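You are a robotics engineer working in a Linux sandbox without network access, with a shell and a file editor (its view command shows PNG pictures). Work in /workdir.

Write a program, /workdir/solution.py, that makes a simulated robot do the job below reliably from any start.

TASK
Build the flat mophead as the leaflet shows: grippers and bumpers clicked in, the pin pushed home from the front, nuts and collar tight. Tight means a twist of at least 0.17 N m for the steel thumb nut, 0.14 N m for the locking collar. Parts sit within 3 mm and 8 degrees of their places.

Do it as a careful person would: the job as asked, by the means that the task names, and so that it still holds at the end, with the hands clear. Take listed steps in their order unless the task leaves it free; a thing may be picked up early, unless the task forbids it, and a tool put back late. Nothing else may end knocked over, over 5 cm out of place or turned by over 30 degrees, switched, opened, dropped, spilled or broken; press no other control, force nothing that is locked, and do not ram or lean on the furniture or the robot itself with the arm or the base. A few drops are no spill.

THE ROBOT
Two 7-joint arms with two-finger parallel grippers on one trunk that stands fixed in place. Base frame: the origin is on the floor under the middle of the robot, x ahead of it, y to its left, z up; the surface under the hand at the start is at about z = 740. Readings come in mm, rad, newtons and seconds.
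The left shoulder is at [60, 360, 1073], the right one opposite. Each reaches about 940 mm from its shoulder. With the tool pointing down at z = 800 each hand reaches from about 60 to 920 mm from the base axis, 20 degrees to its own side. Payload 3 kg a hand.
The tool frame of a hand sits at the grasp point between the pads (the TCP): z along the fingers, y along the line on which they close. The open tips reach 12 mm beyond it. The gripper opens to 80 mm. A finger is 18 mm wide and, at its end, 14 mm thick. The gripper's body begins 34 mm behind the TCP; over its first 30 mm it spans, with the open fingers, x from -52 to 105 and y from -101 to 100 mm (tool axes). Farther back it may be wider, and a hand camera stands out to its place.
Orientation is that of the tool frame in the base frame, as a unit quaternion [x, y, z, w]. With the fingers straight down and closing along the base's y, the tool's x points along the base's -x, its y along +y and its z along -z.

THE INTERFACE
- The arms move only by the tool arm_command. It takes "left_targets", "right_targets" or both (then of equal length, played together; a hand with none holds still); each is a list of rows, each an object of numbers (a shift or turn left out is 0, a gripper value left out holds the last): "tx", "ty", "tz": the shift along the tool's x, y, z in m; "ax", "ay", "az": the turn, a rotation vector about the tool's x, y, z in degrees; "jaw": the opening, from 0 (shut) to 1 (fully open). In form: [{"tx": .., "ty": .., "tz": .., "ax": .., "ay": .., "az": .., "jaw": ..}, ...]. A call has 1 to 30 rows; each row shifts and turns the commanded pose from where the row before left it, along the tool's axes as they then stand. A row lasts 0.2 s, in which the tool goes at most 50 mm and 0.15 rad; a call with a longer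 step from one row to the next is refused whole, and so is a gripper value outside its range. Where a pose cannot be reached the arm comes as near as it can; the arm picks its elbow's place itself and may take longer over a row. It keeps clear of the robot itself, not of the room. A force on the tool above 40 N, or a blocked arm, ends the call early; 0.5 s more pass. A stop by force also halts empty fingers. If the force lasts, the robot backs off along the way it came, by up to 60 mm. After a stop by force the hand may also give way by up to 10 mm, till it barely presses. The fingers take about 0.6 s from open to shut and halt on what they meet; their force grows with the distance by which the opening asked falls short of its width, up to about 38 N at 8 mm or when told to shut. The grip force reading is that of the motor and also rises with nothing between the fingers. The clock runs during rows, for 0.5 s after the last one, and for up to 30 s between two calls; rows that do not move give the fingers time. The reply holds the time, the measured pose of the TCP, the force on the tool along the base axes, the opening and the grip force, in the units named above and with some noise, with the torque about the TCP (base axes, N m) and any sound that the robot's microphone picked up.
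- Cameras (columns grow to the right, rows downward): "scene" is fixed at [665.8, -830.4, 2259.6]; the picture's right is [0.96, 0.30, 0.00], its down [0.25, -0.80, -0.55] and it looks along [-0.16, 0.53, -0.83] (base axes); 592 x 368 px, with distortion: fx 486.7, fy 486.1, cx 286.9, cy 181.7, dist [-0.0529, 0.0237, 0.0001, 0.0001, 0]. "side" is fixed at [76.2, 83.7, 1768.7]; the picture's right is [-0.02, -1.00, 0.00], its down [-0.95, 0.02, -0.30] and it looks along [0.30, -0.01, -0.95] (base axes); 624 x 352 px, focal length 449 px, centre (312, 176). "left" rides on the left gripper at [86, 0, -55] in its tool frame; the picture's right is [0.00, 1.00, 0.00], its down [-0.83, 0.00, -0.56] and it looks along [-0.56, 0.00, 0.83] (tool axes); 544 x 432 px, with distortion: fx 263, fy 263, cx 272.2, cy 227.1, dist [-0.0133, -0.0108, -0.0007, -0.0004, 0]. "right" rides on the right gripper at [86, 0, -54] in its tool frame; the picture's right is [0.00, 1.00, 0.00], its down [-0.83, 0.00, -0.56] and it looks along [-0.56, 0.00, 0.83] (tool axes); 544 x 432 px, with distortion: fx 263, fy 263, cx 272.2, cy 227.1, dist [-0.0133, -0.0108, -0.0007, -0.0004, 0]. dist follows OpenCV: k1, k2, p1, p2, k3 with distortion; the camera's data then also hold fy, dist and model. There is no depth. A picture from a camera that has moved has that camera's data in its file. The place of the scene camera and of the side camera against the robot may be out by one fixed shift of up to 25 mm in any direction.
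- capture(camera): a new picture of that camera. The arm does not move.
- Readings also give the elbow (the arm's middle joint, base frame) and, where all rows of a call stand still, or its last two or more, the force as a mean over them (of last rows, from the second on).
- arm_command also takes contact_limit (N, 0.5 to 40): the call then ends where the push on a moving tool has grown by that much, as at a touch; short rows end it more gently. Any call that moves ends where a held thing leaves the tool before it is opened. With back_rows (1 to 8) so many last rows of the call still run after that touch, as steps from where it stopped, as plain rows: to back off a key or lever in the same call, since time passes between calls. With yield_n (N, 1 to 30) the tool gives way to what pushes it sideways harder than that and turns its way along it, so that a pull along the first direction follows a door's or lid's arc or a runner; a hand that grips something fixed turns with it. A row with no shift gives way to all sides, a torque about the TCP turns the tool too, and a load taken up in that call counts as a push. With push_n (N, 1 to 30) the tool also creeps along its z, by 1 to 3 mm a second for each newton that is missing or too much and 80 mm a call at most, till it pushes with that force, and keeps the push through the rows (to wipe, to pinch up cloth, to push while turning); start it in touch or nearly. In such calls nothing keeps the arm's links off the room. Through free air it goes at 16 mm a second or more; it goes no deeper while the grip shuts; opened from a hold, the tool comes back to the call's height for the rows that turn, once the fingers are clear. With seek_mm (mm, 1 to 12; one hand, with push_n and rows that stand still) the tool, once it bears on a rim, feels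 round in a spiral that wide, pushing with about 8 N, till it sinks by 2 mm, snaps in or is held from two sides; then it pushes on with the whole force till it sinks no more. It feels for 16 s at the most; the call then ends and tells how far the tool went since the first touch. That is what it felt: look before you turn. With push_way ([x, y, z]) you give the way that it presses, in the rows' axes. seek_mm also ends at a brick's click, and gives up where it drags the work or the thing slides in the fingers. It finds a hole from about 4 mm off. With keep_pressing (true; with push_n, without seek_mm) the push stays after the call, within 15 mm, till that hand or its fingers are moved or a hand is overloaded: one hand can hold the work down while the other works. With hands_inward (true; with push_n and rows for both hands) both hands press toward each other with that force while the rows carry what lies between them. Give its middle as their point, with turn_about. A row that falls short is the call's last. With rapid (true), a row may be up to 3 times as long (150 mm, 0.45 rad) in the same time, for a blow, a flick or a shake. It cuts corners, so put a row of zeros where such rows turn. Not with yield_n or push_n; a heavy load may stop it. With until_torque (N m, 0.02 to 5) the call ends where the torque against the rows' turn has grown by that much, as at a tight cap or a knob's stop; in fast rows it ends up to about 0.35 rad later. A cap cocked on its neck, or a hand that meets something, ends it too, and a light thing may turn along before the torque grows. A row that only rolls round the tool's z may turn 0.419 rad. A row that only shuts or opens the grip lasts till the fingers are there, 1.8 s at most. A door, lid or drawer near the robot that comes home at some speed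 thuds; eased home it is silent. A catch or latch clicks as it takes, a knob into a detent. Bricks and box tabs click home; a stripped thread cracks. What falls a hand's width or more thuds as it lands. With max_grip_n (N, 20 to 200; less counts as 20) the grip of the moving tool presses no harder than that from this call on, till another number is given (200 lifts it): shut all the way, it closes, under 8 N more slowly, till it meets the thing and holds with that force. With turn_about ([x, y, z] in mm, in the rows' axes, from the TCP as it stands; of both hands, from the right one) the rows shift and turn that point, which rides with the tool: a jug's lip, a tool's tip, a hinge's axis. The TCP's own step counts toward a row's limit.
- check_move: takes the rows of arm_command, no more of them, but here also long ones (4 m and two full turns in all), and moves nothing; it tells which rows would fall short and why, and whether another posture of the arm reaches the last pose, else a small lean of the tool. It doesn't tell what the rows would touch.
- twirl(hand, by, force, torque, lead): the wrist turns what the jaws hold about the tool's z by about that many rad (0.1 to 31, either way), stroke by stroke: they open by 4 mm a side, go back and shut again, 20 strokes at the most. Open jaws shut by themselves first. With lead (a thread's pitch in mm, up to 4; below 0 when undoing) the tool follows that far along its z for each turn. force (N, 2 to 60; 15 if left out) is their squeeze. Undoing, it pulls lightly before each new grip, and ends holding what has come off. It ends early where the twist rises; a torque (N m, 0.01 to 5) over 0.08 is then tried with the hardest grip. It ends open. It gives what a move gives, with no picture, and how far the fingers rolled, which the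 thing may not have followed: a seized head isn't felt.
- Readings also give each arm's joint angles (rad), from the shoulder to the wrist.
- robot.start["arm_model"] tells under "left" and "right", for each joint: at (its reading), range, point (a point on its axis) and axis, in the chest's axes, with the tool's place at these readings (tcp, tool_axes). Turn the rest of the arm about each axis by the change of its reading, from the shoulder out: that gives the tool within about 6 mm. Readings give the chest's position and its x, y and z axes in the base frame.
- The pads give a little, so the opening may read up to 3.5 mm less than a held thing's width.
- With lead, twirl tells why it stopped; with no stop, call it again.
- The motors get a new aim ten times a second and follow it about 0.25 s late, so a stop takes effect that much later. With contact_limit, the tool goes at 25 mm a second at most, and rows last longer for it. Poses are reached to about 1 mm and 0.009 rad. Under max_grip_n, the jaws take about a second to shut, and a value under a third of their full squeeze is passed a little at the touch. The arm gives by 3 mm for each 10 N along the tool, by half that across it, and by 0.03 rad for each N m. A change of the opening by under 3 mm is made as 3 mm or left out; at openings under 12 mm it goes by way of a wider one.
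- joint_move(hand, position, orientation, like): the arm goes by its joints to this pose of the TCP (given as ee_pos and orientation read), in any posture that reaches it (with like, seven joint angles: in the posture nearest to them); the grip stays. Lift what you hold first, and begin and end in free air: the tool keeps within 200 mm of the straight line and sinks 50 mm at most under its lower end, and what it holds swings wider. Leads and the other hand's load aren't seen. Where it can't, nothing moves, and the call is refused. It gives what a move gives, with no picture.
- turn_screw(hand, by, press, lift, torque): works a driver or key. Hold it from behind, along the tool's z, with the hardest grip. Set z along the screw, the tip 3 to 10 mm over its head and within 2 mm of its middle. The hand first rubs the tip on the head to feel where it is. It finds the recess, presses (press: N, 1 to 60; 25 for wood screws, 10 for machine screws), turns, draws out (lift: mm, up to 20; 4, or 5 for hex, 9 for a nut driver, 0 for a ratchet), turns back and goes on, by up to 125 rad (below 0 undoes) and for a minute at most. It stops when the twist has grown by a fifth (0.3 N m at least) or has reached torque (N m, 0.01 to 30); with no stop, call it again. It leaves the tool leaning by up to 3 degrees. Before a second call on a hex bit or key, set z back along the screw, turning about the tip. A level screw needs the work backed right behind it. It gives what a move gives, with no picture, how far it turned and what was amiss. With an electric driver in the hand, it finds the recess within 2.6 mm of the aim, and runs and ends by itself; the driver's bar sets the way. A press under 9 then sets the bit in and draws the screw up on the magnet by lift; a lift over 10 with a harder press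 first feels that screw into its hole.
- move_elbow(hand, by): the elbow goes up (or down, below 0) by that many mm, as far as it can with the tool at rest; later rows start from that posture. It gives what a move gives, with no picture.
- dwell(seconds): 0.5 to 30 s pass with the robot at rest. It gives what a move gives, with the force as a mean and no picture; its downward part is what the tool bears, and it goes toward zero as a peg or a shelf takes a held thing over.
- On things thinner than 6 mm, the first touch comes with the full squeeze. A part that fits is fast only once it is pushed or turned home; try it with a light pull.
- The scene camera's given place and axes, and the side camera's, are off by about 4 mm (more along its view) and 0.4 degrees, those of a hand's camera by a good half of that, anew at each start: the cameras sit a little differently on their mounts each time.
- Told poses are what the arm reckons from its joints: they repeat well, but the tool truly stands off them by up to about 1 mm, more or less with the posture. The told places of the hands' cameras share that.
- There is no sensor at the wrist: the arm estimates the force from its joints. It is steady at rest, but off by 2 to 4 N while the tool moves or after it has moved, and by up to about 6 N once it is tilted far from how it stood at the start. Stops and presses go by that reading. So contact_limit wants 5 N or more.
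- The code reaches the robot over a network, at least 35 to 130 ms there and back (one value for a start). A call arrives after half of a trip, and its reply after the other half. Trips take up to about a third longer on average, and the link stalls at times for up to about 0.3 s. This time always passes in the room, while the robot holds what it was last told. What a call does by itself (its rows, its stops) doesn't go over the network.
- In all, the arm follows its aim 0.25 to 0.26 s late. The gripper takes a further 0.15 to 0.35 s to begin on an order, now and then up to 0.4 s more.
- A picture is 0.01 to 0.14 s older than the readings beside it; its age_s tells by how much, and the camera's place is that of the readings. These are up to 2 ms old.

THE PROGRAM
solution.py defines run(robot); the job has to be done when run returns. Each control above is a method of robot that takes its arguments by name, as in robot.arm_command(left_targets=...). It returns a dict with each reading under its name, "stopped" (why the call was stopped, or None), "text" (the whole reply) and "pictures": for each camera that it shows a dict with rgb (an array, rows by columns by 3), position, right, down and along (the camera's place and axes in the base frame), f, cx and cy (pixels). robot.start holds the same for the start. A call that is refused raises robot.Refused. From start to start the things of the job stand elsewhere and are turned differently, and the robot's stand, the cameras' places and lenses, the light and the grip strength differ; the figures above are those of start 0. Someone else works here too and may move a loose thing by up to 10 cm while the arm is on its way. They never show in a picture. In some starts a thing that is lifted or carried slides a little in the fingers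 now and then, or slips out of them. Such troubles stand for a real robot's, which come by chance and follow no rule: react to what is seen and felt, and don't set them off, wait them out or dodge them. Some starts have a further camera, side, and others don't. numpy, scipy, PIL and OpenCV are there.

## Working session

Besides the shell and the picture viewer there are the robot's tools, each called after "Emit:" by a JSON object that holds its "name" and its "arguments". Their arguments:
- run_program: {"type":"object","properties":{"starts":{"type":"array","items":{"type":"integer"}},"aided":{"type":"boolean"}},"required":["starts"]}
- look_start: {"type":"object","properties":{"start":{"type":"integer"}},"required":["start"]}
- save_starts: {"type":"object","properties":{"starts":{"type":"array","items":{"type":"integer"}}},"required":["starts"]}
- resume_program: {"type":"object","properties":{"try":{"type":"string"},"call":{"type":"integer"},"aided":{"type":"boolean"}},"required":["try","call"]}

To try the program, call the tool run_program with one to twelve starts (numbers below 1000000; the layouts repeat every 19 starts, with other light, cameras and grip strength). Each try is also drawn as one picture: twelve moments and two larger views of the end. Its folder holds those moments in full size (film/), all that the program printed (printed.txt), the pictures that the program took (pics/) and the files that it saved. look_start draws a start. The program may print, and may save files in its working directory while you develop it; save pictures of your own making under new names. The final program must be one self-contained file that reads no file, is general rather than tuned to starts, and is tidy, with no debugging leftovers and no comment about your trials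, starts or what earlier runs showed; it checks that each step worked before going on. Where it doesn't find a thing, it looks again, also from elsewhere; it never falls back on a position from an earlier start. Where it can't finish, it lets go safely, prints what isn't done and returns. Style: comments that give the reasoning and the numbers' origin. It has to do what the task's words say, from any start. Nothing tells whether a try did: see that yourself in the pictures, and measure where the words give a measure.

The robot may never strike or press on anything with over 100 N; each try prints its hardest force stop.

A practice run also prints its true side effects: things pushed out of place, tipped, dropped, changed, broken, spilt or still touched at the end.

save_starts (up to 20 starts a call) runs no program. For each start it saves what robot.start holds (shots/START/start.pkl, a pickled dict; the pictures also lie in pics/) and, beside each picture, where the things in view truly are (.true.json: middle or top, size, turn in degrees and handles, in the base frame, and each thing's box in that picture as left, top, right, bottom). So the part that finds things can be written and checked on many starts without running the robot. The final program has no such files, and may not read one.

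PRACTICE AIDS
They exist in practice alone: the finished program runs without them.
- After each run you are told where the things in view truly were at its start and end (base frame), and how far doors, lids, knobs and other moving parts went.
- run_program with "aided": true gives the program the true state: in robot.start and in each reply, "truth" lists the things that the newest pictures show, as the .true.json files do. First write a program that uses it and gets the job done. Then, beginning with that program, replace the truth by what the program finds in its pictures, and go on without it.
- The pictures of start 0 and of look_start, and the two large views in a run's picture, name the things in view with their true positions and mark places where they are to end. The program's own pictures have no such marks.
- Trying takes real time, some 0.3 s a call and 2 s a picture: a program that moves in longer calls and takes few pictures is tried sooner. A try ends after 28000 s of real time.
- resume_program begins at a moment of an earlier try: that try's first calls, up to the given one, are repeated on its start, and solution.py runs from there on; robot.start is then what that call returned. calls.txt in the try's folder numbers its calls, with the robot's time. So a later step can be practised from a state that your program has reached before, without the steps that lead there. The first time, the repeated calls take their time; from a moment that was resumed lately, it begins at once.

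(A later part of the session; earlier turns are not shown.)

```bash
cd /workdir && cat src/d_arm.py src/e_bench.py
```

```text
# ---------------------------------------------------------------------------------------------
# Moving
# ---------------------------------------------------------------------------------------------

class Trouble(Exception):
    """A step did not go as it should; it may be tried again."""


class Refusal(Trouble):
    """The robot would not make a move."""


class Link:
    """The robot, with its latest readings."""

    def __init__(self, robot):
        self.robot, self.readings = robot, robot.start
        self.snaps = 0      # how often a part was heard to click in

    def call(self, control, **arguments):
        try:
            reply = getattr(self.robot, control)(**arguments)
        except self.robot.Refused as refusal:
            raise Refusal(f'{control} was refused: {refusal}') from None
        if 'left_ee_pos' in reply:
            self.readings = reply
        self.snaps += any('snap' in line or 'click' in line for line in reply['text'].split('\n') if 'heard' in line)
        return reply


def as_row(step):
    return dict(zip(('tx', 'ty', 'tz', 'ax', 'ay', 'az'), map(float, np.r_[step[:3] / 1000, step[3:]])))


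STILL = {'tx': 0.0}


class Arm:
    def __init__(self, link, name):
        self.link, self.name = link, name
        self.side = 1 if name == 'left' else -1
        start = link.robot.start
        model = start['arm_model'][name]
        chest = Pose(start['chest position'], np.array(start['chest axes']).T)
        self.zero, self.limits = np.array(model['at']), np.array(model['range'])
        self.pivots, self.axes = chest(model['point']), np.array(model['axis']) @ chest.R.T
        self.tool_at_zero = chest @ Pose(model['tcp'], Rotation.from_matrix(np.array(model['tool_axes']).T).as_matrix())
        self.parked = downward((440, 370 * self.side, 1035), 0, -20)
        self.fix, self.tint, self.mounts = Pose(), None, []
        # The thing in the jaws, its pose in the tool's axes, its width and how it was first seen there.
        self.load = self.inhand = self.held_width = self.sighted = None

    def read(self, what):
        return self.link.readings[f'{self.name}_{what}']

    @property
    def pose(self):
        return Pose(self.read('ee_pos'), Rotation.from_quat(self.read('orientation')).as_matrix())

    @property
    def joints(self):
        return np.array(self.read('joint angles'), float)

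    @property
    def width(self):
        return float(self.read('grip_width'))

    @property
    def force(self):
        return np.array(self.read('ft_force'), float)

    def forward(self, joints):
        """The tool's pose at these joint angles (rad), and a point on each joint's axis, and the axes."""
        chain, pivots, axes = Pose(), [], []
        for pivot, axis, angle in zip(self.pivots, self.axes, joints - self.zero):
            pivots.append(chain(pivot))
            axes.append(chain.R @ axis)
            turn = cv2.Rodrigues(axis * angle)[0]
            chain = chain @ Pose(pivot - turn @ pivot, turn)
        return chain @ self.tool_at_zero, np.array(pivots), np.array(axes)

    def solve(self, pose, near=None, flipped=False):
        """Joint angles that reach the pose well within their ranges, or None.

        Unless a posture is given to stay near, the third joint is held at 0. The elbow then stands
        straight over the line from shoulder to wrist, farthest from walls, table and other arm.
        flipped asks for the posture in which the forearm is rolled over.
        """
        if near is None:
            out = pose.p - 200 * pose.R[:, 2] - self.pivots[0]
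            bearing = np.arctan2(out[1], out[0])
            middle = self.limits[6].mean()
            roll = wrap(self.side * (np.radians(pose.yaw) - bearing) - middle, 2 * np.pi) + middle
            near = [-self.side * bearing, 0.4, 0] + ([2.2, -1.9, 0.6, -0.5] if flipped else [2.0, 0, 0.8, roll])
        joints, free = np.array(near, float), [0, 1, 3, 4, 5, 6]
        for _ in range(20):
            tool, pivots, axes = self.forward(joints)
            error = np.r_[pose.p - tool.p, cv2.Rodrigues(pose.R @ tool.R.T)[0].ravel()]
            if norm(error[:3]) < 0.2 and norm(error[3:]) < 0.002:
                return joints if self.leeway(joints) > 0 else None
            jacobian = np.vstack([np.cross(axes, tool.p - pivots).T, axes.T])
            step = np.linalg.lstsq(jacobian[:, free], error, rcond=1e-7)[0]
            joints[free] += step * min(1.0, 0.5 / np.abs(step).max())
        return None

    def leeway(self, joints):
        """The least room that a joint has (rad). Under 0.7 rad the elbow is all but straight."""
        return min((joints - self.limits[:, 0]).min() - 0.04, (self.limits[:, 1] - joints).min() - 0.04, joints[3] - 0.7)

    def move(self, control, **arguments):
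        reply = self.link.call(control, **arguments)
        if self.load and 'left the tool' in (reply['stopped'] or ''):
            lost, self.load = self.load, None
            raise Trouble(f'the {PARTS[lost.kind].name} has slipped from the fingers')
        return reply

    def rows(self, rows, **options):
        for first in range(0, len(rows), 30):
            reply = self.move('arm_command', **{f'{self.name}_targets': rows[first:first + 30]}, **options)
            if reply['stopped']:
                break
        return reply

    def line(self, *goals, stride=40.0, rest=0, **options):
        """Goes straight through the goals, stride mm a row at most, and then rests for some rows."""
        rows, here = [], self.pose
        for goal in goals:
            whole = here.to(goal)
            count = int(max(1, np.ceil(norm(whole[:3]) / stride), np.ceil(norm(whole[3:]) / 7)))
            way = [here.nudged(whole * k / count) for k in range(count + 1)]
            rows += [as_row(a.to(b)) for a, b in zip(way, way[1:])]
            here = goal
        return self.rows(rows + [STILL] * rest, **options)

    def arrived(self, reply, goal):
        if reply['stopped'] or norm(self.pose.p - goal.p) > 8:
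            raise Trouble(f"the {self.name} hand was held up: {reply['stopped'] or 'out of reach'}")

    def go(self, *goals, **options):
        """A move through free air. Rows count from the commanded pose, which the tool may not have had."""
        if max(np.abs(self.pose.to(goal)).max() for goal in goals) > 0.4:
            reply = self.line(*goals, **options)
            if not reply['stopped'] and norm(self.pose.p - goals[-1].p) > 3:
                reply = self.line(goals[-1], **options)
            self.arrived(reply, goals[-1])

    def feel(self, goal, limit=5, stride=1.5):
        """Goes slowly till it touches something, and tells if it did."""
        return bool(self.line(goal, stride=stride, contact_limit=limit)['stopped'])

    def push(self, force, way=(0, 0, -1), **options):
        """Presses along a direction of the base frame."""
        way = self.pose.R.T @ way
        if force > 20 and 'seek_mm' not in options:
            # Built up in one go, the push would overshoot by half.
            self.rows([STILL] * 4, push_n=force / 2, push_way=way.tolist())
        self.rows([STILL] * 8, push_n=force, push_way=way.tolist(), **options)
        if not options:
            # A plain push leaves the commanded pose ahead of the tool, by what the arm has given.
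            self.rows([as_row(np.r_[-force * way * (0.15, 0.15, 0.3), 0, 0, 0])])

    def posture(self, pose, joints=None):
        """Goes by the joints, into the given posture or else any. Tells if the robot found a way."""
        like = {} if joints is None else {'like': joints.tolist()}
        try:
            reply = self.move('joint_move', hand=self.name, position=pose.p.tolist(),
                              orientation=Rotation.from_matrix(pose.R).as_quat().tolist(), **like)
        except Refusal:
            return False
        self.arrived(reply, pose)
        return True

    def swing(self, pose):
        """Goes by the joints from one place high over the table to another."""
        if norm(self.pose.to(pose)) > 5 and not (self.posture(pose, self.solve(pose)) or self.posture(pose)):
            raise Trouble(f'the {self.name} arm finds no way')

    def jaw(self, width):
        if abs(width - self.width) > 1:
            self.rows([{'jaw': float(np.clip(width / 80, 0, 1))}])

    def view_of(self, picture):
        view = View(picture, self.fix, self.tint)
        # The camera's pose is told in finer steps than the tool's, so the tool is placed from it.
        self.mounts.append(view.told.inv @ self.pose)
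        mount = Pose(np.median([m.p for m in self.mounts], axis=0), Rotation.from_matrix([m.R for m in self.mounts]).mean().as_matrix())
        view.tool = view.told @ mount
        view.hand = [(fingers(self.width), view.tool, 1.5)]
        return view

    def calibrate(self, views):
        """Learns the camera's place on its mount and its colour cast from views over the table."""
        fixes = sorted((camera_fix(view, self.width) for view in views), key=lambda fix: -fix[1])[:3]
        self.fix = Pose(np.median([fix.p for fix, _ in fixes], axis=0), fixes[0][0].R)
        top = mesh(np.arange(460, 700, 8), np.arange(-380, 400, 8), [TABLE])
        self.tint = np.median(np.vstack([view.sample('log', view.project(top[view.shows(top)])[None])[0] for view in views]), 0)
        for view in views:
            view.camera, view.tint = view.told @ self.fix, self.tint

    def look(self):
        return self.view_of(self.link.call('capture', camera=self.name)['pictures'][self.name])


# ---------------------------------------------------------------------------------------------
# What is known of the bench
# ---------------------------------------------------------------------------------------------

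class Thing:
    """Something on the table. The hands keep pad mm off its cloud of surface points."""

    def __init__(self, kind, pose, shape=None, pad=4.0):
        self.kind, self.shape, self.pad = kind, shape or SHAPES[kind], pad
        self.move(pose)

    def move(self, pose):
        self.pose = pose
        self.cloud, self.tones = skin(self.shape, pose, 10 if self.kind == 'leaflet' else 5)

    @property
    def tipped(self):
        return self.kind != 'pin' and not upright(self.pose)


def clutter(blob):
    """A patch that is no part. The tallest such thing, the socket's stand, is 22 mm high."""
    middle, size, yaw = cv2.minAreaRect(blob.astype(np.float32))
    return Thing('clutter', level(*middle, TABLE, yaw), [Box(*[(-s / 2, s / 2) for s in size], (0, 22))])


# The tones in the order of search, the parts that have them, and the least patch (mm2) that can be one.
TONED = (('black', ['socket'], 150), ('green', ['fork'], 400), ('yellow', ['bumper'], 400), ('blue', ['gripper'], 200),
         ('red', ['collar', 'pin'], 80), ('grey', ['clamp', 'nut'], 100))
# The share of edges, the likeness and the bore that a part must show. Colour alone tells the coloured
# ones; the grey ones have to be told from the socket's stand and the pin's rest.
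PROOF = {'clamp': (0.65, 0.6, 0.5), 'nut': (0.6, 0.2, 0.6), 'pin': (0.52, 0.25, 0), 'other': (0.5, 0.55, 0)}


class Bench:
    def __init__(self):
        self.frame = None
        self.built = []         # (kind, seat) of each part that is on the frame
        self.loose = []
        self.fixed = []         # the leaflet, and clutter
        self.top = None         # the table's front edge, and its right and left edge
        self.walls = {}

    @property
    def things(self):
        return [self.frame] * bool(self.frame) + self.loose + self.fixed

    def assembly(self, without=None):
        """The frame with its parts. Only what is clicked in sits exactly enough to place the frame by."""
        return SHAPES['frame'] + [Placed(solid, seat, kind in ('gripper', 'bumper'))
                                  for kind, seat in self.built if seat is not without for solid in SHAPES[kind]]

    def open_seats(self, kind):
        return [seat for seat in PARTS[kind].seats if (kind, seat) not in self.built]

    def set_built(self, built):
        self.built = built
        self.frame = Thing('frame', self.frame.pose, self.assembly(), 0)

    def survey(self, views, leniency=0.0):
        """Finds everything anew, from views that cover the table."""
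        search = Search(views)
        if self.top is None:
            front, edges, darker = search.table_edges()
            self.top = front, edges[-1], edges[1]
            # Beyond a free edge the floor shows, darker by 0.8 or more; else a wall stands 30 mm off it.
            self.walls = {side: side * edges[side] + 25 for side in SIDES if darker[side] < 0.55}
        front, right, left = self.top
        within = (XS > front + 5)[:, None] & (YS > right + 5) & (YS < left - 8)

        edge = search.bar(search.plan(TONES[1:], 8) * within, 380, 90, np.arange(-180, 0, 2), True)[1]
        rough = edge @ level(0, 45, 0)
        fit = fit_shape(search.near(rough.p) or views, self.assembly(), rough, (4, 4, 0, 0, 0, 1.5), (), (8, 5, 3, 2, 2))
        if fit.share < 0.5:
            raise Trouble('the frame is not in sight')
        self.frame = Thing('frame', level(*fit.pose.p[:2], TABLE, fit.pose.yaw), self.assembly(), 0)
        search.explain(self.frame.shape, self.frame.pose)

        foot = search.bar(search.plan(TONES[1:], 0) * within, 420, 16, np.arange(-120, -60, 1.5), False)[1]
        self.loose, self.fixed = [], [Thing('leaflet', foot, pad=8)]
        search.explain(SHAPES['leaflet'], foot, 5)
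        within &= (XS < foot.p[0] + 150)[:, None]

        for tone, kinds, least in TONED:
            # A second round takes apart what lay in one patch.
            for _ in range(2):
                self.find_parts(search, search.blobs([tone], within, least), kinds, leniency)
        # What is left over is clutter, but for the shade inside the collar.
        collars = [thing.pose.p[:2] for thing in self.loose if thing.kind == 'collar']
        self.fixed += [clutter(blob) for blob in search.blobs(TONES[1:-1], within, 100)
                       if all(norm(blob.mean(0) - middle) > 15 for middle in collars)]

    def missing(self, kind):
        return len(self.open_seats(kind)) - sum(thing.kind == kind for thing in self.loose)

    def find_parts(self, search, blobs, kinds, leniency):
        found = []
        for k, blob in enumerate(blobs):
            for kind in filter(self.missing, kinds):
                fit, likeness = search.identify(kind, blob, rests_of(kind))
                shown = np.array([fit.share, likeness, bore_shows(search.near(fit.pose.p) or search.views, kind, fit.pose)])
                if (shown >= np.array(PROOF.get(kind, PROOF['other'])) - leniency).all():
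                    found.append((shown.sum(), k, kind, fit.pose))
        taken = set()
        for _, k, kind, pose in sorted(found, key=lambda entry: -entry[0]):
            if k not in taken and self.missing(kind):
                taken.add(k)
                self.loose.append(Thing(kind, pose.at_height(TABLE) if kind != 'pin' and upright(pose) else pose))
                search.explain(SHAPES[kind], pose)

    def clutter_at(self, spot):
        return [thing for thing in self.fixed if thing.kind == 'clutter' and norm((thing.pose.p - spot)[:2]) < 45]

    def hiding(self, but=None):
        """What may stand in a line of sight."""
        return [(thing.shape, thing.pose) for thing in [self.frame] + self.loose if thing is not but]

    def check_unmoved(self, view):
        """Someone else works here: each coloured part in plain view of an empty hand must be where it was."""
        for thing in self.loose:
            points = thing.cloud[thing.tones != 'hole']
            seen = view.shows(points, self.hiding(thing))
            if thing.kind in ('nut', 'clamp', 'pin') or seen.mean() < 0.7 or norm((points[0] - view.camera.p)[:2]) > 260:
                continue
            column, row = view.project(points[seen]).round().astype(int).T
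            if (view.map('tones')[row, column] == TONES.index(thing.shape[0].tone)).mean() < 0.3:
                raise Trouble(f'a {PARTS[thing.kind].name} is no longer where it was')

    def rooms(self, tool, boxes, skip=(), enough=30.0):
        """How far boxes in a tool's axes stay from each wall and each thing, up to enough."""
        corners = tool(np.vstack([box.corners for box in boxes]))
        rooms = [wall - (side * corners[:, 1]).max() for side, wall in self.walls.items()]
        lo, hi, back = corners.min(0) - enough, corners.max(0) + enough, tool.inv
        for thing in self.things:
            points = back(thing.cloud[((thing.cloud > lo) & (thing.cloud < hi)).all(1)])
            near = len(points) and thing not in skip
            rooms.append(min(box.distance(points).min() for box in boxes) - thing.pad if near else enough)
        return np.array(rooms + [enough])

    def arm_room(self, arm, joints):
        """How far wrist and forearm stay from the walls, from what is tall and from the other hand, parked.
        They are taken as balls; the forearm's flat side stands out by 130 mm along the wrist's axis."""
        tool, pivots, axes = arm.forward(joints)
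        wrist, elbow = pivots[5], pivots[3]
        balls = np.array([tool((0, 0, -135)), tool((0, 0, -200)), wrist, (wrist + elbow) / 2, elbow,
                          wrist + 70 * axes[5], wrist - 70 * axes[5]])
        radii = np.array([60, 60, 65, 75, 80, 60, 60])
        rooms = [wall - (side * balls[:, 1] + radii).max() for side, wall in self.walls.items()]
        other = arm.parked(HAND_CORNERS) * (1, -1, 1) + (0, 35 * arm.side, 0)
        tall = np.vstack([other] + [thing.cloud[thing.cloud[:, 2] > TABLE + 60] for thing in self.things])
        return min(rooms + [(np.linalg.norm(tall[:, None] - balls, axis=2) - radii).min()])

    def free_spots(self, near, room, skip=()):
        """Places on the table with so much room round them, the nearest first."""
        front, right, left = self.top
        behind = self.fixed[0].pose.p[0] if self.fixed else 700
        spots = mesh(np.arange(front + 60, behind - 40, 25), np.arange(right + 60, left - 60, 25))
        taken = np.vstack([thing.cloud[::2, :2] for thing in self.things if thing not in skip])
        spots = [spot for spot in spots if np.linalg.norm(taken - spot, axis=1).min() > room]
        return sorted(spots, key=lambda spot: norm(spot - near[:2]))
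```

```bash
cd /workdir && cat src/f_plan.py; cat dev/debug.py; cat dev/mk.sh dev/final.sh dev/ed.py
```

```text
# ---------------------------------------------------------------------------------------------
# Planning: which hand takes a part, how, and by which way it gets there
# ---------------------------------------------------------------------------------------------

# start: the part's pose, as the grip counts it. grip: the tool in the part's axes. width: the part's,
# between the jaws. seat: on the frame, or None if the part is only laid elsewhere. place: where it goes.
# flipped: if it is taken with the forearm rolled over.
Plan = namedtuple('Plan', 'cost thing arm start grip width seat place flipped', defaults=[False])
PIN_TILT = -40      # with the camera up, hand and camera clear the socket while the pin goes in
PIN_REST = Pose((0, 0, 7.0), rot('y', 6))
PIN_HOLD = PIN_REST.inv @ downward((-16.5, 0, 16), 180, PIN_TILT)    # the tips stay behind the head's underside


def grip_of(thing, hold, tilt):
    """The tool's pose in a part's axes. A tilted hand turns about the middle of its hold, 6 mm past
    the TCP, and rises by as much as the corner of its tips would sink."""
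    (yaw, x, y, _), angle = hold, np.radians(abs(tilt))
    height = PARTS[thing.kind].height - 6 + 9 * np.sin(angle) - 6.4 * (1 - np.cos(angle))
    grip = downward((x, y, height), yaw, tilt) @ Pose((0, 0, -6))
    # The pin is taken by the middle of its head, however it dips.
    return thing.pose.inv @ level(*thing.pose((-8, 0, 0)), thing.pose.yaw) @ grip if thing.kind == 'pin' else grip


def at_rest(kind, spot, yaw):
    return level(*spot, TABLE, yaw) @ (PIN_REST if kind == 'pin' else Pose())


def copies(kind, pose):
    """The poses in which a part looks just the same."""
    step = 15 if kind in ROUND else 360 if kind in ('clamp', 'pin') else 180
    return [pose @ level(0, 0, 0, yaw) for yaw in range(0, 360, step)]


def cheapest(options):
    best = min(options, key=lambda option: option[0], default=(np.inf,))
    return best if np.isfinite(best[0]) else None


class Planner:
    def __init__(self, bench, arms):
        self.bench, self.arms = bench, arms

    def cost(self, arm, tool, width, skip=(), lifts=(0, 50, 115), flipped=False):
        """How awkward it is to come down to this pose of the tool: inf if it can't be done."""
        boxes = hand(width)
        if arm.side * tool.p[1] < -210 or min(tool(box.corners)[:, 2].min() for box in boxes[6:]) < TABLE + 8:
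            return np.inf
        rooms = np.minimum.reduce([self.bench.rooms(tool.raised(lift), boxes, skip) for lift in (0, 25, 50)])
        if rooms.min() < -2:
            return np.inf
        joints, leeway = None, np.inf
        for lift in lifts:
            joints = arm.solve(tool.raised(lift), joints, flipped)
            if joints is None or self.bench.arm_room(arm, joints) < 5:
                return np.inf
            leeway = min(leeway, arm.leeway(joints))
        # Tight places count most, then joints near their ends, a twisted wrist and a reach across.
        return ((np.maximum(12 - rooms, 0) ** 2).sum() / 8 + 40 * max(0.3 - leeway, 0)
                + abs(joints[6] - arm.limits[6].mean()) / 2 + max(-arm.side * tool.p[1], 0) / 50)

    def pickings(self, thing, arms, holds, tilts):
        """The ways to take a part, the plainest first: each with its price, the hand, the grip and the width."""
        ways = [(abs(tilt) + 0.5 * norm(hold[1:3]) + 4 * (hold[3] != holds[0][3]), arm, grip_of(thing, hold, tilt), hold[3])
                for tilt in tilts for hold in holds for arm in arms]
        return sorted(ways, key=lambda way: way[0])

    def transfer(self, thing, goals, holds, tilts=(0, -12, 12, -22, 22), arms=None):
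        """The best way for one hand to take a part to one of the goals, each a seat (or None) and a pose."""
        # The pin's rest is made for the fingers to pass beside the pin.
        skip = [thing] + self.bench.clutter_at(thing.pose.p) * (thing.kind == 'pin')
        best = None
        for price, arm, grip, width in self.pickings(thing, arms or self.arms, holds, tilts):
            if best and best.cost < price + 3:
                break
            pick = cheapest((self.cost(arm, pose @ grip, width + 12, skip), pose) for pose in copies(thing.kind, thing.pose))
            put = pick and cheapest((self.cost(arm, pose @ grip, width + 10, [thing], (0, 60, 90)), seat, pose)
                                    for seat, goal in goals for pose in copies(thing.kind, goal))
            if put and not (best and best.cost < price + pick[0] + put[0]):
                best = Plan(price + pick[0] + put[0], thing, arm, pick[1], grip, width, *put[1:])
        return best

    def mounting(self, thing):
        if thing.kind == 'pin':
            return self.pinning(thing)
        # A part is pushed home, so it is held near its middle.
        return self.transfer(thing, [(seat, self.bench.frame.pose @ seat) for seat in self.bench.open_seats(thing.kind)],
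                             [hold for hold in PARTS[thing.kind].holds if norm(hold[1:3]) < 20])

    def pinning(self, thing):
        """The pin lies too low to be taken at the slant at which it goes in, unless there is room
        round it. So it is first laid at a free spot; this plans for that, by a hand that can go on."""
        plans = []
        for arm in self.arms:
            home, ahead = (self.bench.frame.pose @ PARTS['pin'].seats[0] @ Pose((-gap, 0, 0)) @ PIN_HOLD for gap in (0, 60))
            cost = self.cost(arm, ahead, 14, [thing], (0, 50), True)
            if np.isfinite(cost) and arm.solve(home, flipped=True) is not None:
                places = (at_rest('pin', spot, yaw) for spot in self.bench.free_spots(thing.pose.p, 48, [thing])[:90:2]
                          for yaw in (180, 135, 225))
                roomy = (place for place in places if self.cost(arm, place @ PIN_HOLD, 24, [thing]) < 6)
                plan = self.transfer(thing, [(None, place) for place in itertools.islice(roomy, 5)],
                                     PARTS['pin'].holds[:1], (0, -12, 12, -22, -35), [arm])
                plans += [plan._replace(cost=plan.cost + cost, seat=PARTS['pin'].seats[0])] if plan else []
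        return cheapest(plans)

    def handy_places(self, thing, arms, away=None):
        """Free places where a part is easy to take again, the nearest first, and far from the point away."""
        kind = thing.kind
        yaws = (180,) if kind == 'pin' else (0, 90, 180, 270) if kind == 'clamp' else (0,) if kind in ROUND else (0, 90)
        spots = [spot for spot in self.bench.free_spots(thing.pose.p, 62, [thing]) if away is None or norm(spot - away[:2]) > 160]
        for spot, yaw in itertools.product(spots[:240:3], yaws):
            place = at_rest(kind, spot, yaw)
            grip = grip_of(Thing(kind, place), PARTS[kind].holds[0], 0)
            if any(self.cost(arm, pose @ grip, 45, [thing]) < 4 for pose in copies(kind, place)[::3] for arm in arms):
                yield place

    def relay(self, thing, away=None):
        goals = [(None, place) for place in itertools.islice(self.handy_places(thing, self.arms, away), 8)]
        return self.transfer(thing, goals, PARTS[thing.kind].holds, (0, -12, 12, -22, 22, -35))

    def righting(self, thing):
        """A way to stand up a part that lies on its side. The hand comes at a slant, from the part's
        top end, and ends at the opposite slant."""
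        axis = thing.pose.R[:, 2]
        middle, heading = thing.pose((0, 0, 58)), np.degrees(np.arctan2(axis[1], axis[0]))
        width, plans = PARTS[thing.kind].holds[0][3], []
        places = {arm: list(itertools.islice(self.handy_places(thing, [arm], self.bench.frame.pose.p), 6)) for arm in self.arms}
        # What shows beside it is its own shadow, or a low part on which it rests.
        skip = [thing] + self.bench.clutter_at(middle)
        for arm, tilt, flipped in itertools.product(self.arms, (-25, -35, -42, -48), (False, True)):
            grasp = downward(middle, heading, tilt) @ Pose((0, 0, -2))
            grip, cost = thing.pose.inv @ grasp, self.cost(arm, grasp, width + 12, skip, flipped=flipped) - tilt / 4 + 5 * flipped
            turned = (place @ level(0, 0, 0, yaw) for place in places[arm] for yaw in range(0, 360, 30))
            put = np.isfinite(cost) and cheapest((self.cost(arm, place @ grip, width + 10, [thing]), place) for place in turned)
            plans += [Plan(cost + put[0], thing, arm, thing.pose, grip, width, None, put[1], flipped)] if put else []
        return cheapest(plans)

    def next_move(self, kind, moved):
        """The handiest part of a kind and its seat, or else a move that brings that nearer.
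        What was moved before is not moved again."""
        things = [thing for thing in self.bench.loose if thing.kind == kind and not thing.tipped]
        # A part that lies on its side may rest on the one that is wanted, or hide it.
        tipped = [other for other in self.bench.loose if other.tipped
                  and (not things or any(np.linalg.norm(other.cloud - thing.pose.p, axis=1).min() < 35 for thing in things))]
        plan = next(filter(None, map(self.righting, sorted(tipped, key=lambda other: other.kind != kind))), None)
        if plan or not things:
            return plan
        plan = cheapest(filter(None, map(self.mounting, things)))
        if plan and plan.cost < 45:
            return plan
        thing = plan.thing if plan else things[0]
        relay = None if thing in moved else self.relay(thing)
        if plan or relay:
            return relay if not plan or relay and relay.cost + 25 < plan.cost else plan
        others = [other for other in self.bench.loose if other is not thing and other not in moved and not other.tipped]
        others = [other for other in others if norm(other.pose.p - thing.pose.p) < (130 if other.kind == 'socket' else 90)]
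        return next(filter(None, (self.relay(other, thing.pose.p) for other in others)), None)

    def freeing_pin(self):
        """A move for the pin, if it lies where the built-up frame will bar the hand from it."""
        pins = [thing for thing in self.bench.loose if thing.kind == 'pin']
        later = copy.copy(self.bench)
        later.loose = pins
        later.set_built([(kind, seat) for kind in list(PARTS)[:-2] for seat in PARTS[kind].seats])
        return None if not pins or Planner(later, self.arms).pinning(pins[0]) else self.relay(pins[0])

    def putting_down(self, arm):
        """The nearest free place for what a hand holds."""
        kind, spots = arm.load.kind, self.bench.free_spots(arm.pose.p, 50)
        for spot in spots[::3]:
            places = (at_rest(kind, spot, yaw) for yaw in range(0, 360, 30))
            best = cheapest((self.cost(arm, place.raised(6) @ arm.inhand.inv, arm.width + 10), place) for place in places)
            if best:
                return best[1]
        raise Trouble(f'there is no free place for the {PARTS[kind].name}')

    def screwing(self, kind, tcp):
        """The hand, the yaw at which its strokes begin, and their length."""
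        yaws, options = np.arange(-180, 180, 20), []
        for arm in self.arms:
            # The part in the jaws is the frame's own, so the frame is left out.
            costs = np.array([self.cost(arm, downward(tcp, yaw), PARTS[kind].holds[0][3] + 12, [self.bench.frame], (0, 50)) for yaw in yaws])
            for first, steps in itertools.product(range(len(yaws)), (8, 6, 4, 2)):
                options.append((costs[first - np.arange(steps + 1)].max() + 3 * (8 - steps), arm, yaws[first], 20 * steps))
        return cheapest(options)

    def clear_way(self, arm, first, last):
        """If hand, load and wrist stay clear while the joints go evenly from one posture to the other."""
        boxes = hand(arm.width)
        if arm.load:
            points = (arm.inhand @ arm.load.pose.inv)(arm.load.cloud)
            boxes.append(Box(*zip(points.min(0), points.max(0))))
        corners, rooms = np.vstack([box.corners for box in boxes]), []
        for share in np.linspace(0, 1, int(np.abs(last - first).max() / 0.04) + 3):
            joints = first + share * (last - first)
            tool = arm.forward(joints)[0]
            rooms.append(min(self.bench.rooms(tool, boxes).min(), self.bench.arm_room(arm, joints) + 10,
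                             tool(corners)[:, 2].min() - TABLE - 10))
        # The ends may lie nearer to a wall or to the leaflet than the way between them should.
        return min(rooms) > max(8, min(20, rooms[0] - 3, rooms[-1] - 3))

    def routes(self, arm, goal, flipped=False):
        """The clear ways, the lowest first: the pose to rise to, and the pose and posture to go to,
        over the goal. What slips from a low hand does not fall far."""
        rises = sorted({max(arm.pose.p[2], TABLE + height) for height in (0, 65, 95, 130, 170, 230, 290)})
        falls = sorted({max(goal.p[2], TABLE + height) for height in (0, 95, 130, 170, 230, 290)})
        firsts = {z: arm.solve(arm.pose.at_height(z), arm.joints) if z > arm.pose.p[2] else arm.joints for z in rises}
        lasts = {z: arm.solve(goal.at_height(z), flipped=flipped) for z in falls}
        start = arm.pose
        for rise, fall in sorted(itertools.product(rises, falls), key=lambda pair: 2 * pair[0] + pair[1]):
            if firsts[rise] is not None and lasts[fall] is not None and self.clear_way(arm, firsts[rise], lasts[fall]):
                yield start.at_height(rise), goal.at_height(fall), lasts[fall]


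# ======================= development hooks =======================
import pickle, sys, time, traceback, builtins
np.set_printoptions(precision=2, suppress=True, linewidth=200)
_log = open('log.txt', 'w'); _n = [0, 0]; _job = [None]; _pics = [0]
def log(*a):
    t = _job[0].link.readings.get('time_s', 0) if _job[0] else 0
    _log.write(f'[{_n[0]} t{t:.0f}] ' + ' '.join(map(str, a)) + '\n'); _log.flush()
def print(*a):
    log('PRINT', *a); builtins.print(f'[{_n[0]}]', *a)
def _extra(rep):
    skip = ('left_', 'right_', 'chest', 'time_s', 'left joints', 'right joints', 'stops so far')
    return ' | '.join(l for l in rep['text'].split('\n') if not l.startswith(skip))
def _callers():
    return '<'.join(f.name for f in traceback.extract_stack()[::-1] if f.name in dir(Job) and not f.name.startswith('_') and f.name not in ('attempt', 'fit_part'))
_call = Link.call
def _logged(self, control, **kw):
    _n[0] += 1
    rep = _call(self, control, **kw)
    if control != 'capture':
        name = kw.get('hand') or ('left' if 'left_targets' in kw else 'right')
        arm = _job[0].arms[name == 'right']
        opts = {k: v for k, v in kw.items() if k in ('contact_limit', 'push_n', 'seek_mm', 'by', 'torque')}
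        ex = _extra(rep)
        log(' ', _callers(), name[0].upper(), 'J' if control == 'joint_move' else len(kw.get(name + '_targets', [])), opts or '', arm.pose, f"F{arm.force} Mz{arm.read('moment')[2]} w{arm.width} g{arm.read('gripper_force')}", ex[:330])
    elif rep.get('truth'):
        t = rep['truth']; t = t.get('things', []) if isinstance(t, dict) else t
        pickle.dump(t, open(f'truth{_n[0]:04d}.pkl', 'wb'))
    return rep
Link.call = _logged
_look = Arm.look
def _kept(self):
    view = _look(self); view.n = _n[0]
    rgb = cv2.imencode('.png', view.rgb)[1] if KEEP_RGB else None
    _pics[0] += 1
    pickle.dump((rgb, view.camera.p, view.camera.R, view.focal, view.centre, view.dist, view.tool.p, view.tool.R, self.width, self.tint, self.name, _pics[0], _callers()), open(f'v{_n[0]:04d}.pkl', 'wb'))
    return view
Arm.look = _kept
_fit_shape = fit_shape
_fits = []
def fit_shape(views, shape, pose, slack, others=(), reaches=(6, 4, 2.5, 2)):
    fit = _fit_shape(views, shape, pose, slack, others, reaches)
    who = _callers()
    if not who.startswith('survey'):
        kind = next((k for k, s in SHAPES.items() if s is shape), 'frame' if len(shape) > 15 else 'held')
        log('    FIT', who, kind, fit.pose, f'share {fit.share:.2f} n {fit.count} d', pose.to(fit.pose))
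        _fits.append((views[0].n, kind, who, fit.pose.p, fit.pose.R, fit.share, [(e.view.project(fit.pose(e.points)), e.weight * (np.abs(e.misses(fit.pose)) < 1)) for e in fit.edges if e.view is views[0]]))
    return fit
_survey = Bench.survey
def _surveyed(self, views, leniency=0.0):
    _survey(self, views, leniency)
    log('SURVEY frame', self.frame.pose, 'leaf', self.fixed[0].pose, self.top, self.walls, [(t.kind, t.pose) for t in self.loose], 'clutter', [t.pose.p[:2].round() for t in self.fixed[1:]])
    log('  fix', [(a.fix.p, a.tint) for a in _job[0].arms])
Bench.survey = _surveyed
_next = Planner.next_move
def _planned(self, kind, moved):
    B = self.bench
    pickle.dump(dict(top=B.top, walls=B.walls, frame=(B.frame.pose.p, B.frame.pose.R), built=[(k, PARTS[k].seats.index(s)) for k, s in B.built],
                     loose=[(t.kind, t.pose.p, t.pose.R) for t in B.loose], leaf=(B.fixed[0].pose.p, B.fixed[0].pose.R),
                     clutter=[(t.pose.p, t.pose.R, t.shape[0].hi) for t in B.fixed[1:]]), open(f'bench{_n[0]:04d}.pkl', 'wb'))
    p = _next(self, kind, moved)
    log('PLAN', kind, p and (p.thing.kind, round(p.cost, 1), p.arm.name, 'grasp', p.start @ p.grip, 'w', p.width, 'seat', p.seat, 'tool', p.place @ p.grip))
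    return p
Planner.next_move = _planned
_follow = Job.follow_load
def _followed(self, arm, view):
    before = arm.inhand
    out = _follow(self, arm, view)
    if arm.inhand is not before: print('slide', arm.load.kind, (arm.inhand @ before.inv).p, turn_of((arm.inhand @ before.inv).R))
    return out
Job.follow_load = _followed
_attempt = Job.attempt
def _attempted(self, step, tries=6):
    log('STEP', getattr(step, 'args', step))
    return _attempt(self, step, TRIES)
Job.attempt = _attempted
_init = Job.__init__
def _inited(self, robot):
    _job[0] = self; _init(self, robot)
    self.bench.built = [(k, PARTS[k].seats[i]) for k, i in BUILT]
    self.tight = [s for k, s in self.bench.built if k in TIGHT]
    if robot.start['time_s'] > 1 and RESUME_LIFT:
        for arm in self.arms:
            if arm.pose.p[2] < 900: arm.line(arm.pose.at_height(940))
Job.__init__ = _inited
_run = run
def run(robot):
    t0 = time.process_time()
    try:
        _run(robot)
    except Exception:
        print(traceback.format_exc()[-900:])
    pickle.dump(_fits, open('fits.pkl', 'wb'))
    print('cpu', round(time.process_time() - t0), 'pics', _pics[0])
KEEP_RGB, TRIES, BUILT, TIGHT, RESUME_LIFT = True, 3, [], [], True
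#!/bin/bash
# development build: sources + hooks (+ extra python lines given as arguments)
cd /workdir; cat src/[a-g]_*.py dev/debug.py > solution.py; for l in "$@"; do echo "$l" >> solution.py; done; python3 -m py_compile solution.py
#!/bin/bash
cd /workdir; cat src/[a-g]_*.py > solution.py; python3 -m py_compile solution.py
def sub(path, old, new):
    s=open(path).read()
    assert s.count(old)==1, (s.count(old), path, old)
    open(path,'w').write(s.replace(old,new))
def between(path, first, last, new):
    s=open(path).read()
    assert s.count(first)==1, (s.count(first), first)
    a=s.index(first); b=s.index(last,a)
    open(path,'w').write(s[:a]+new+s[b:])
A,B,C,D,E,F,G=[f'/workdir/src/{n}.py' for n in ('a_geo','b_vis','c_find','d_arm','e_bench','f_plan','g_job')]
```

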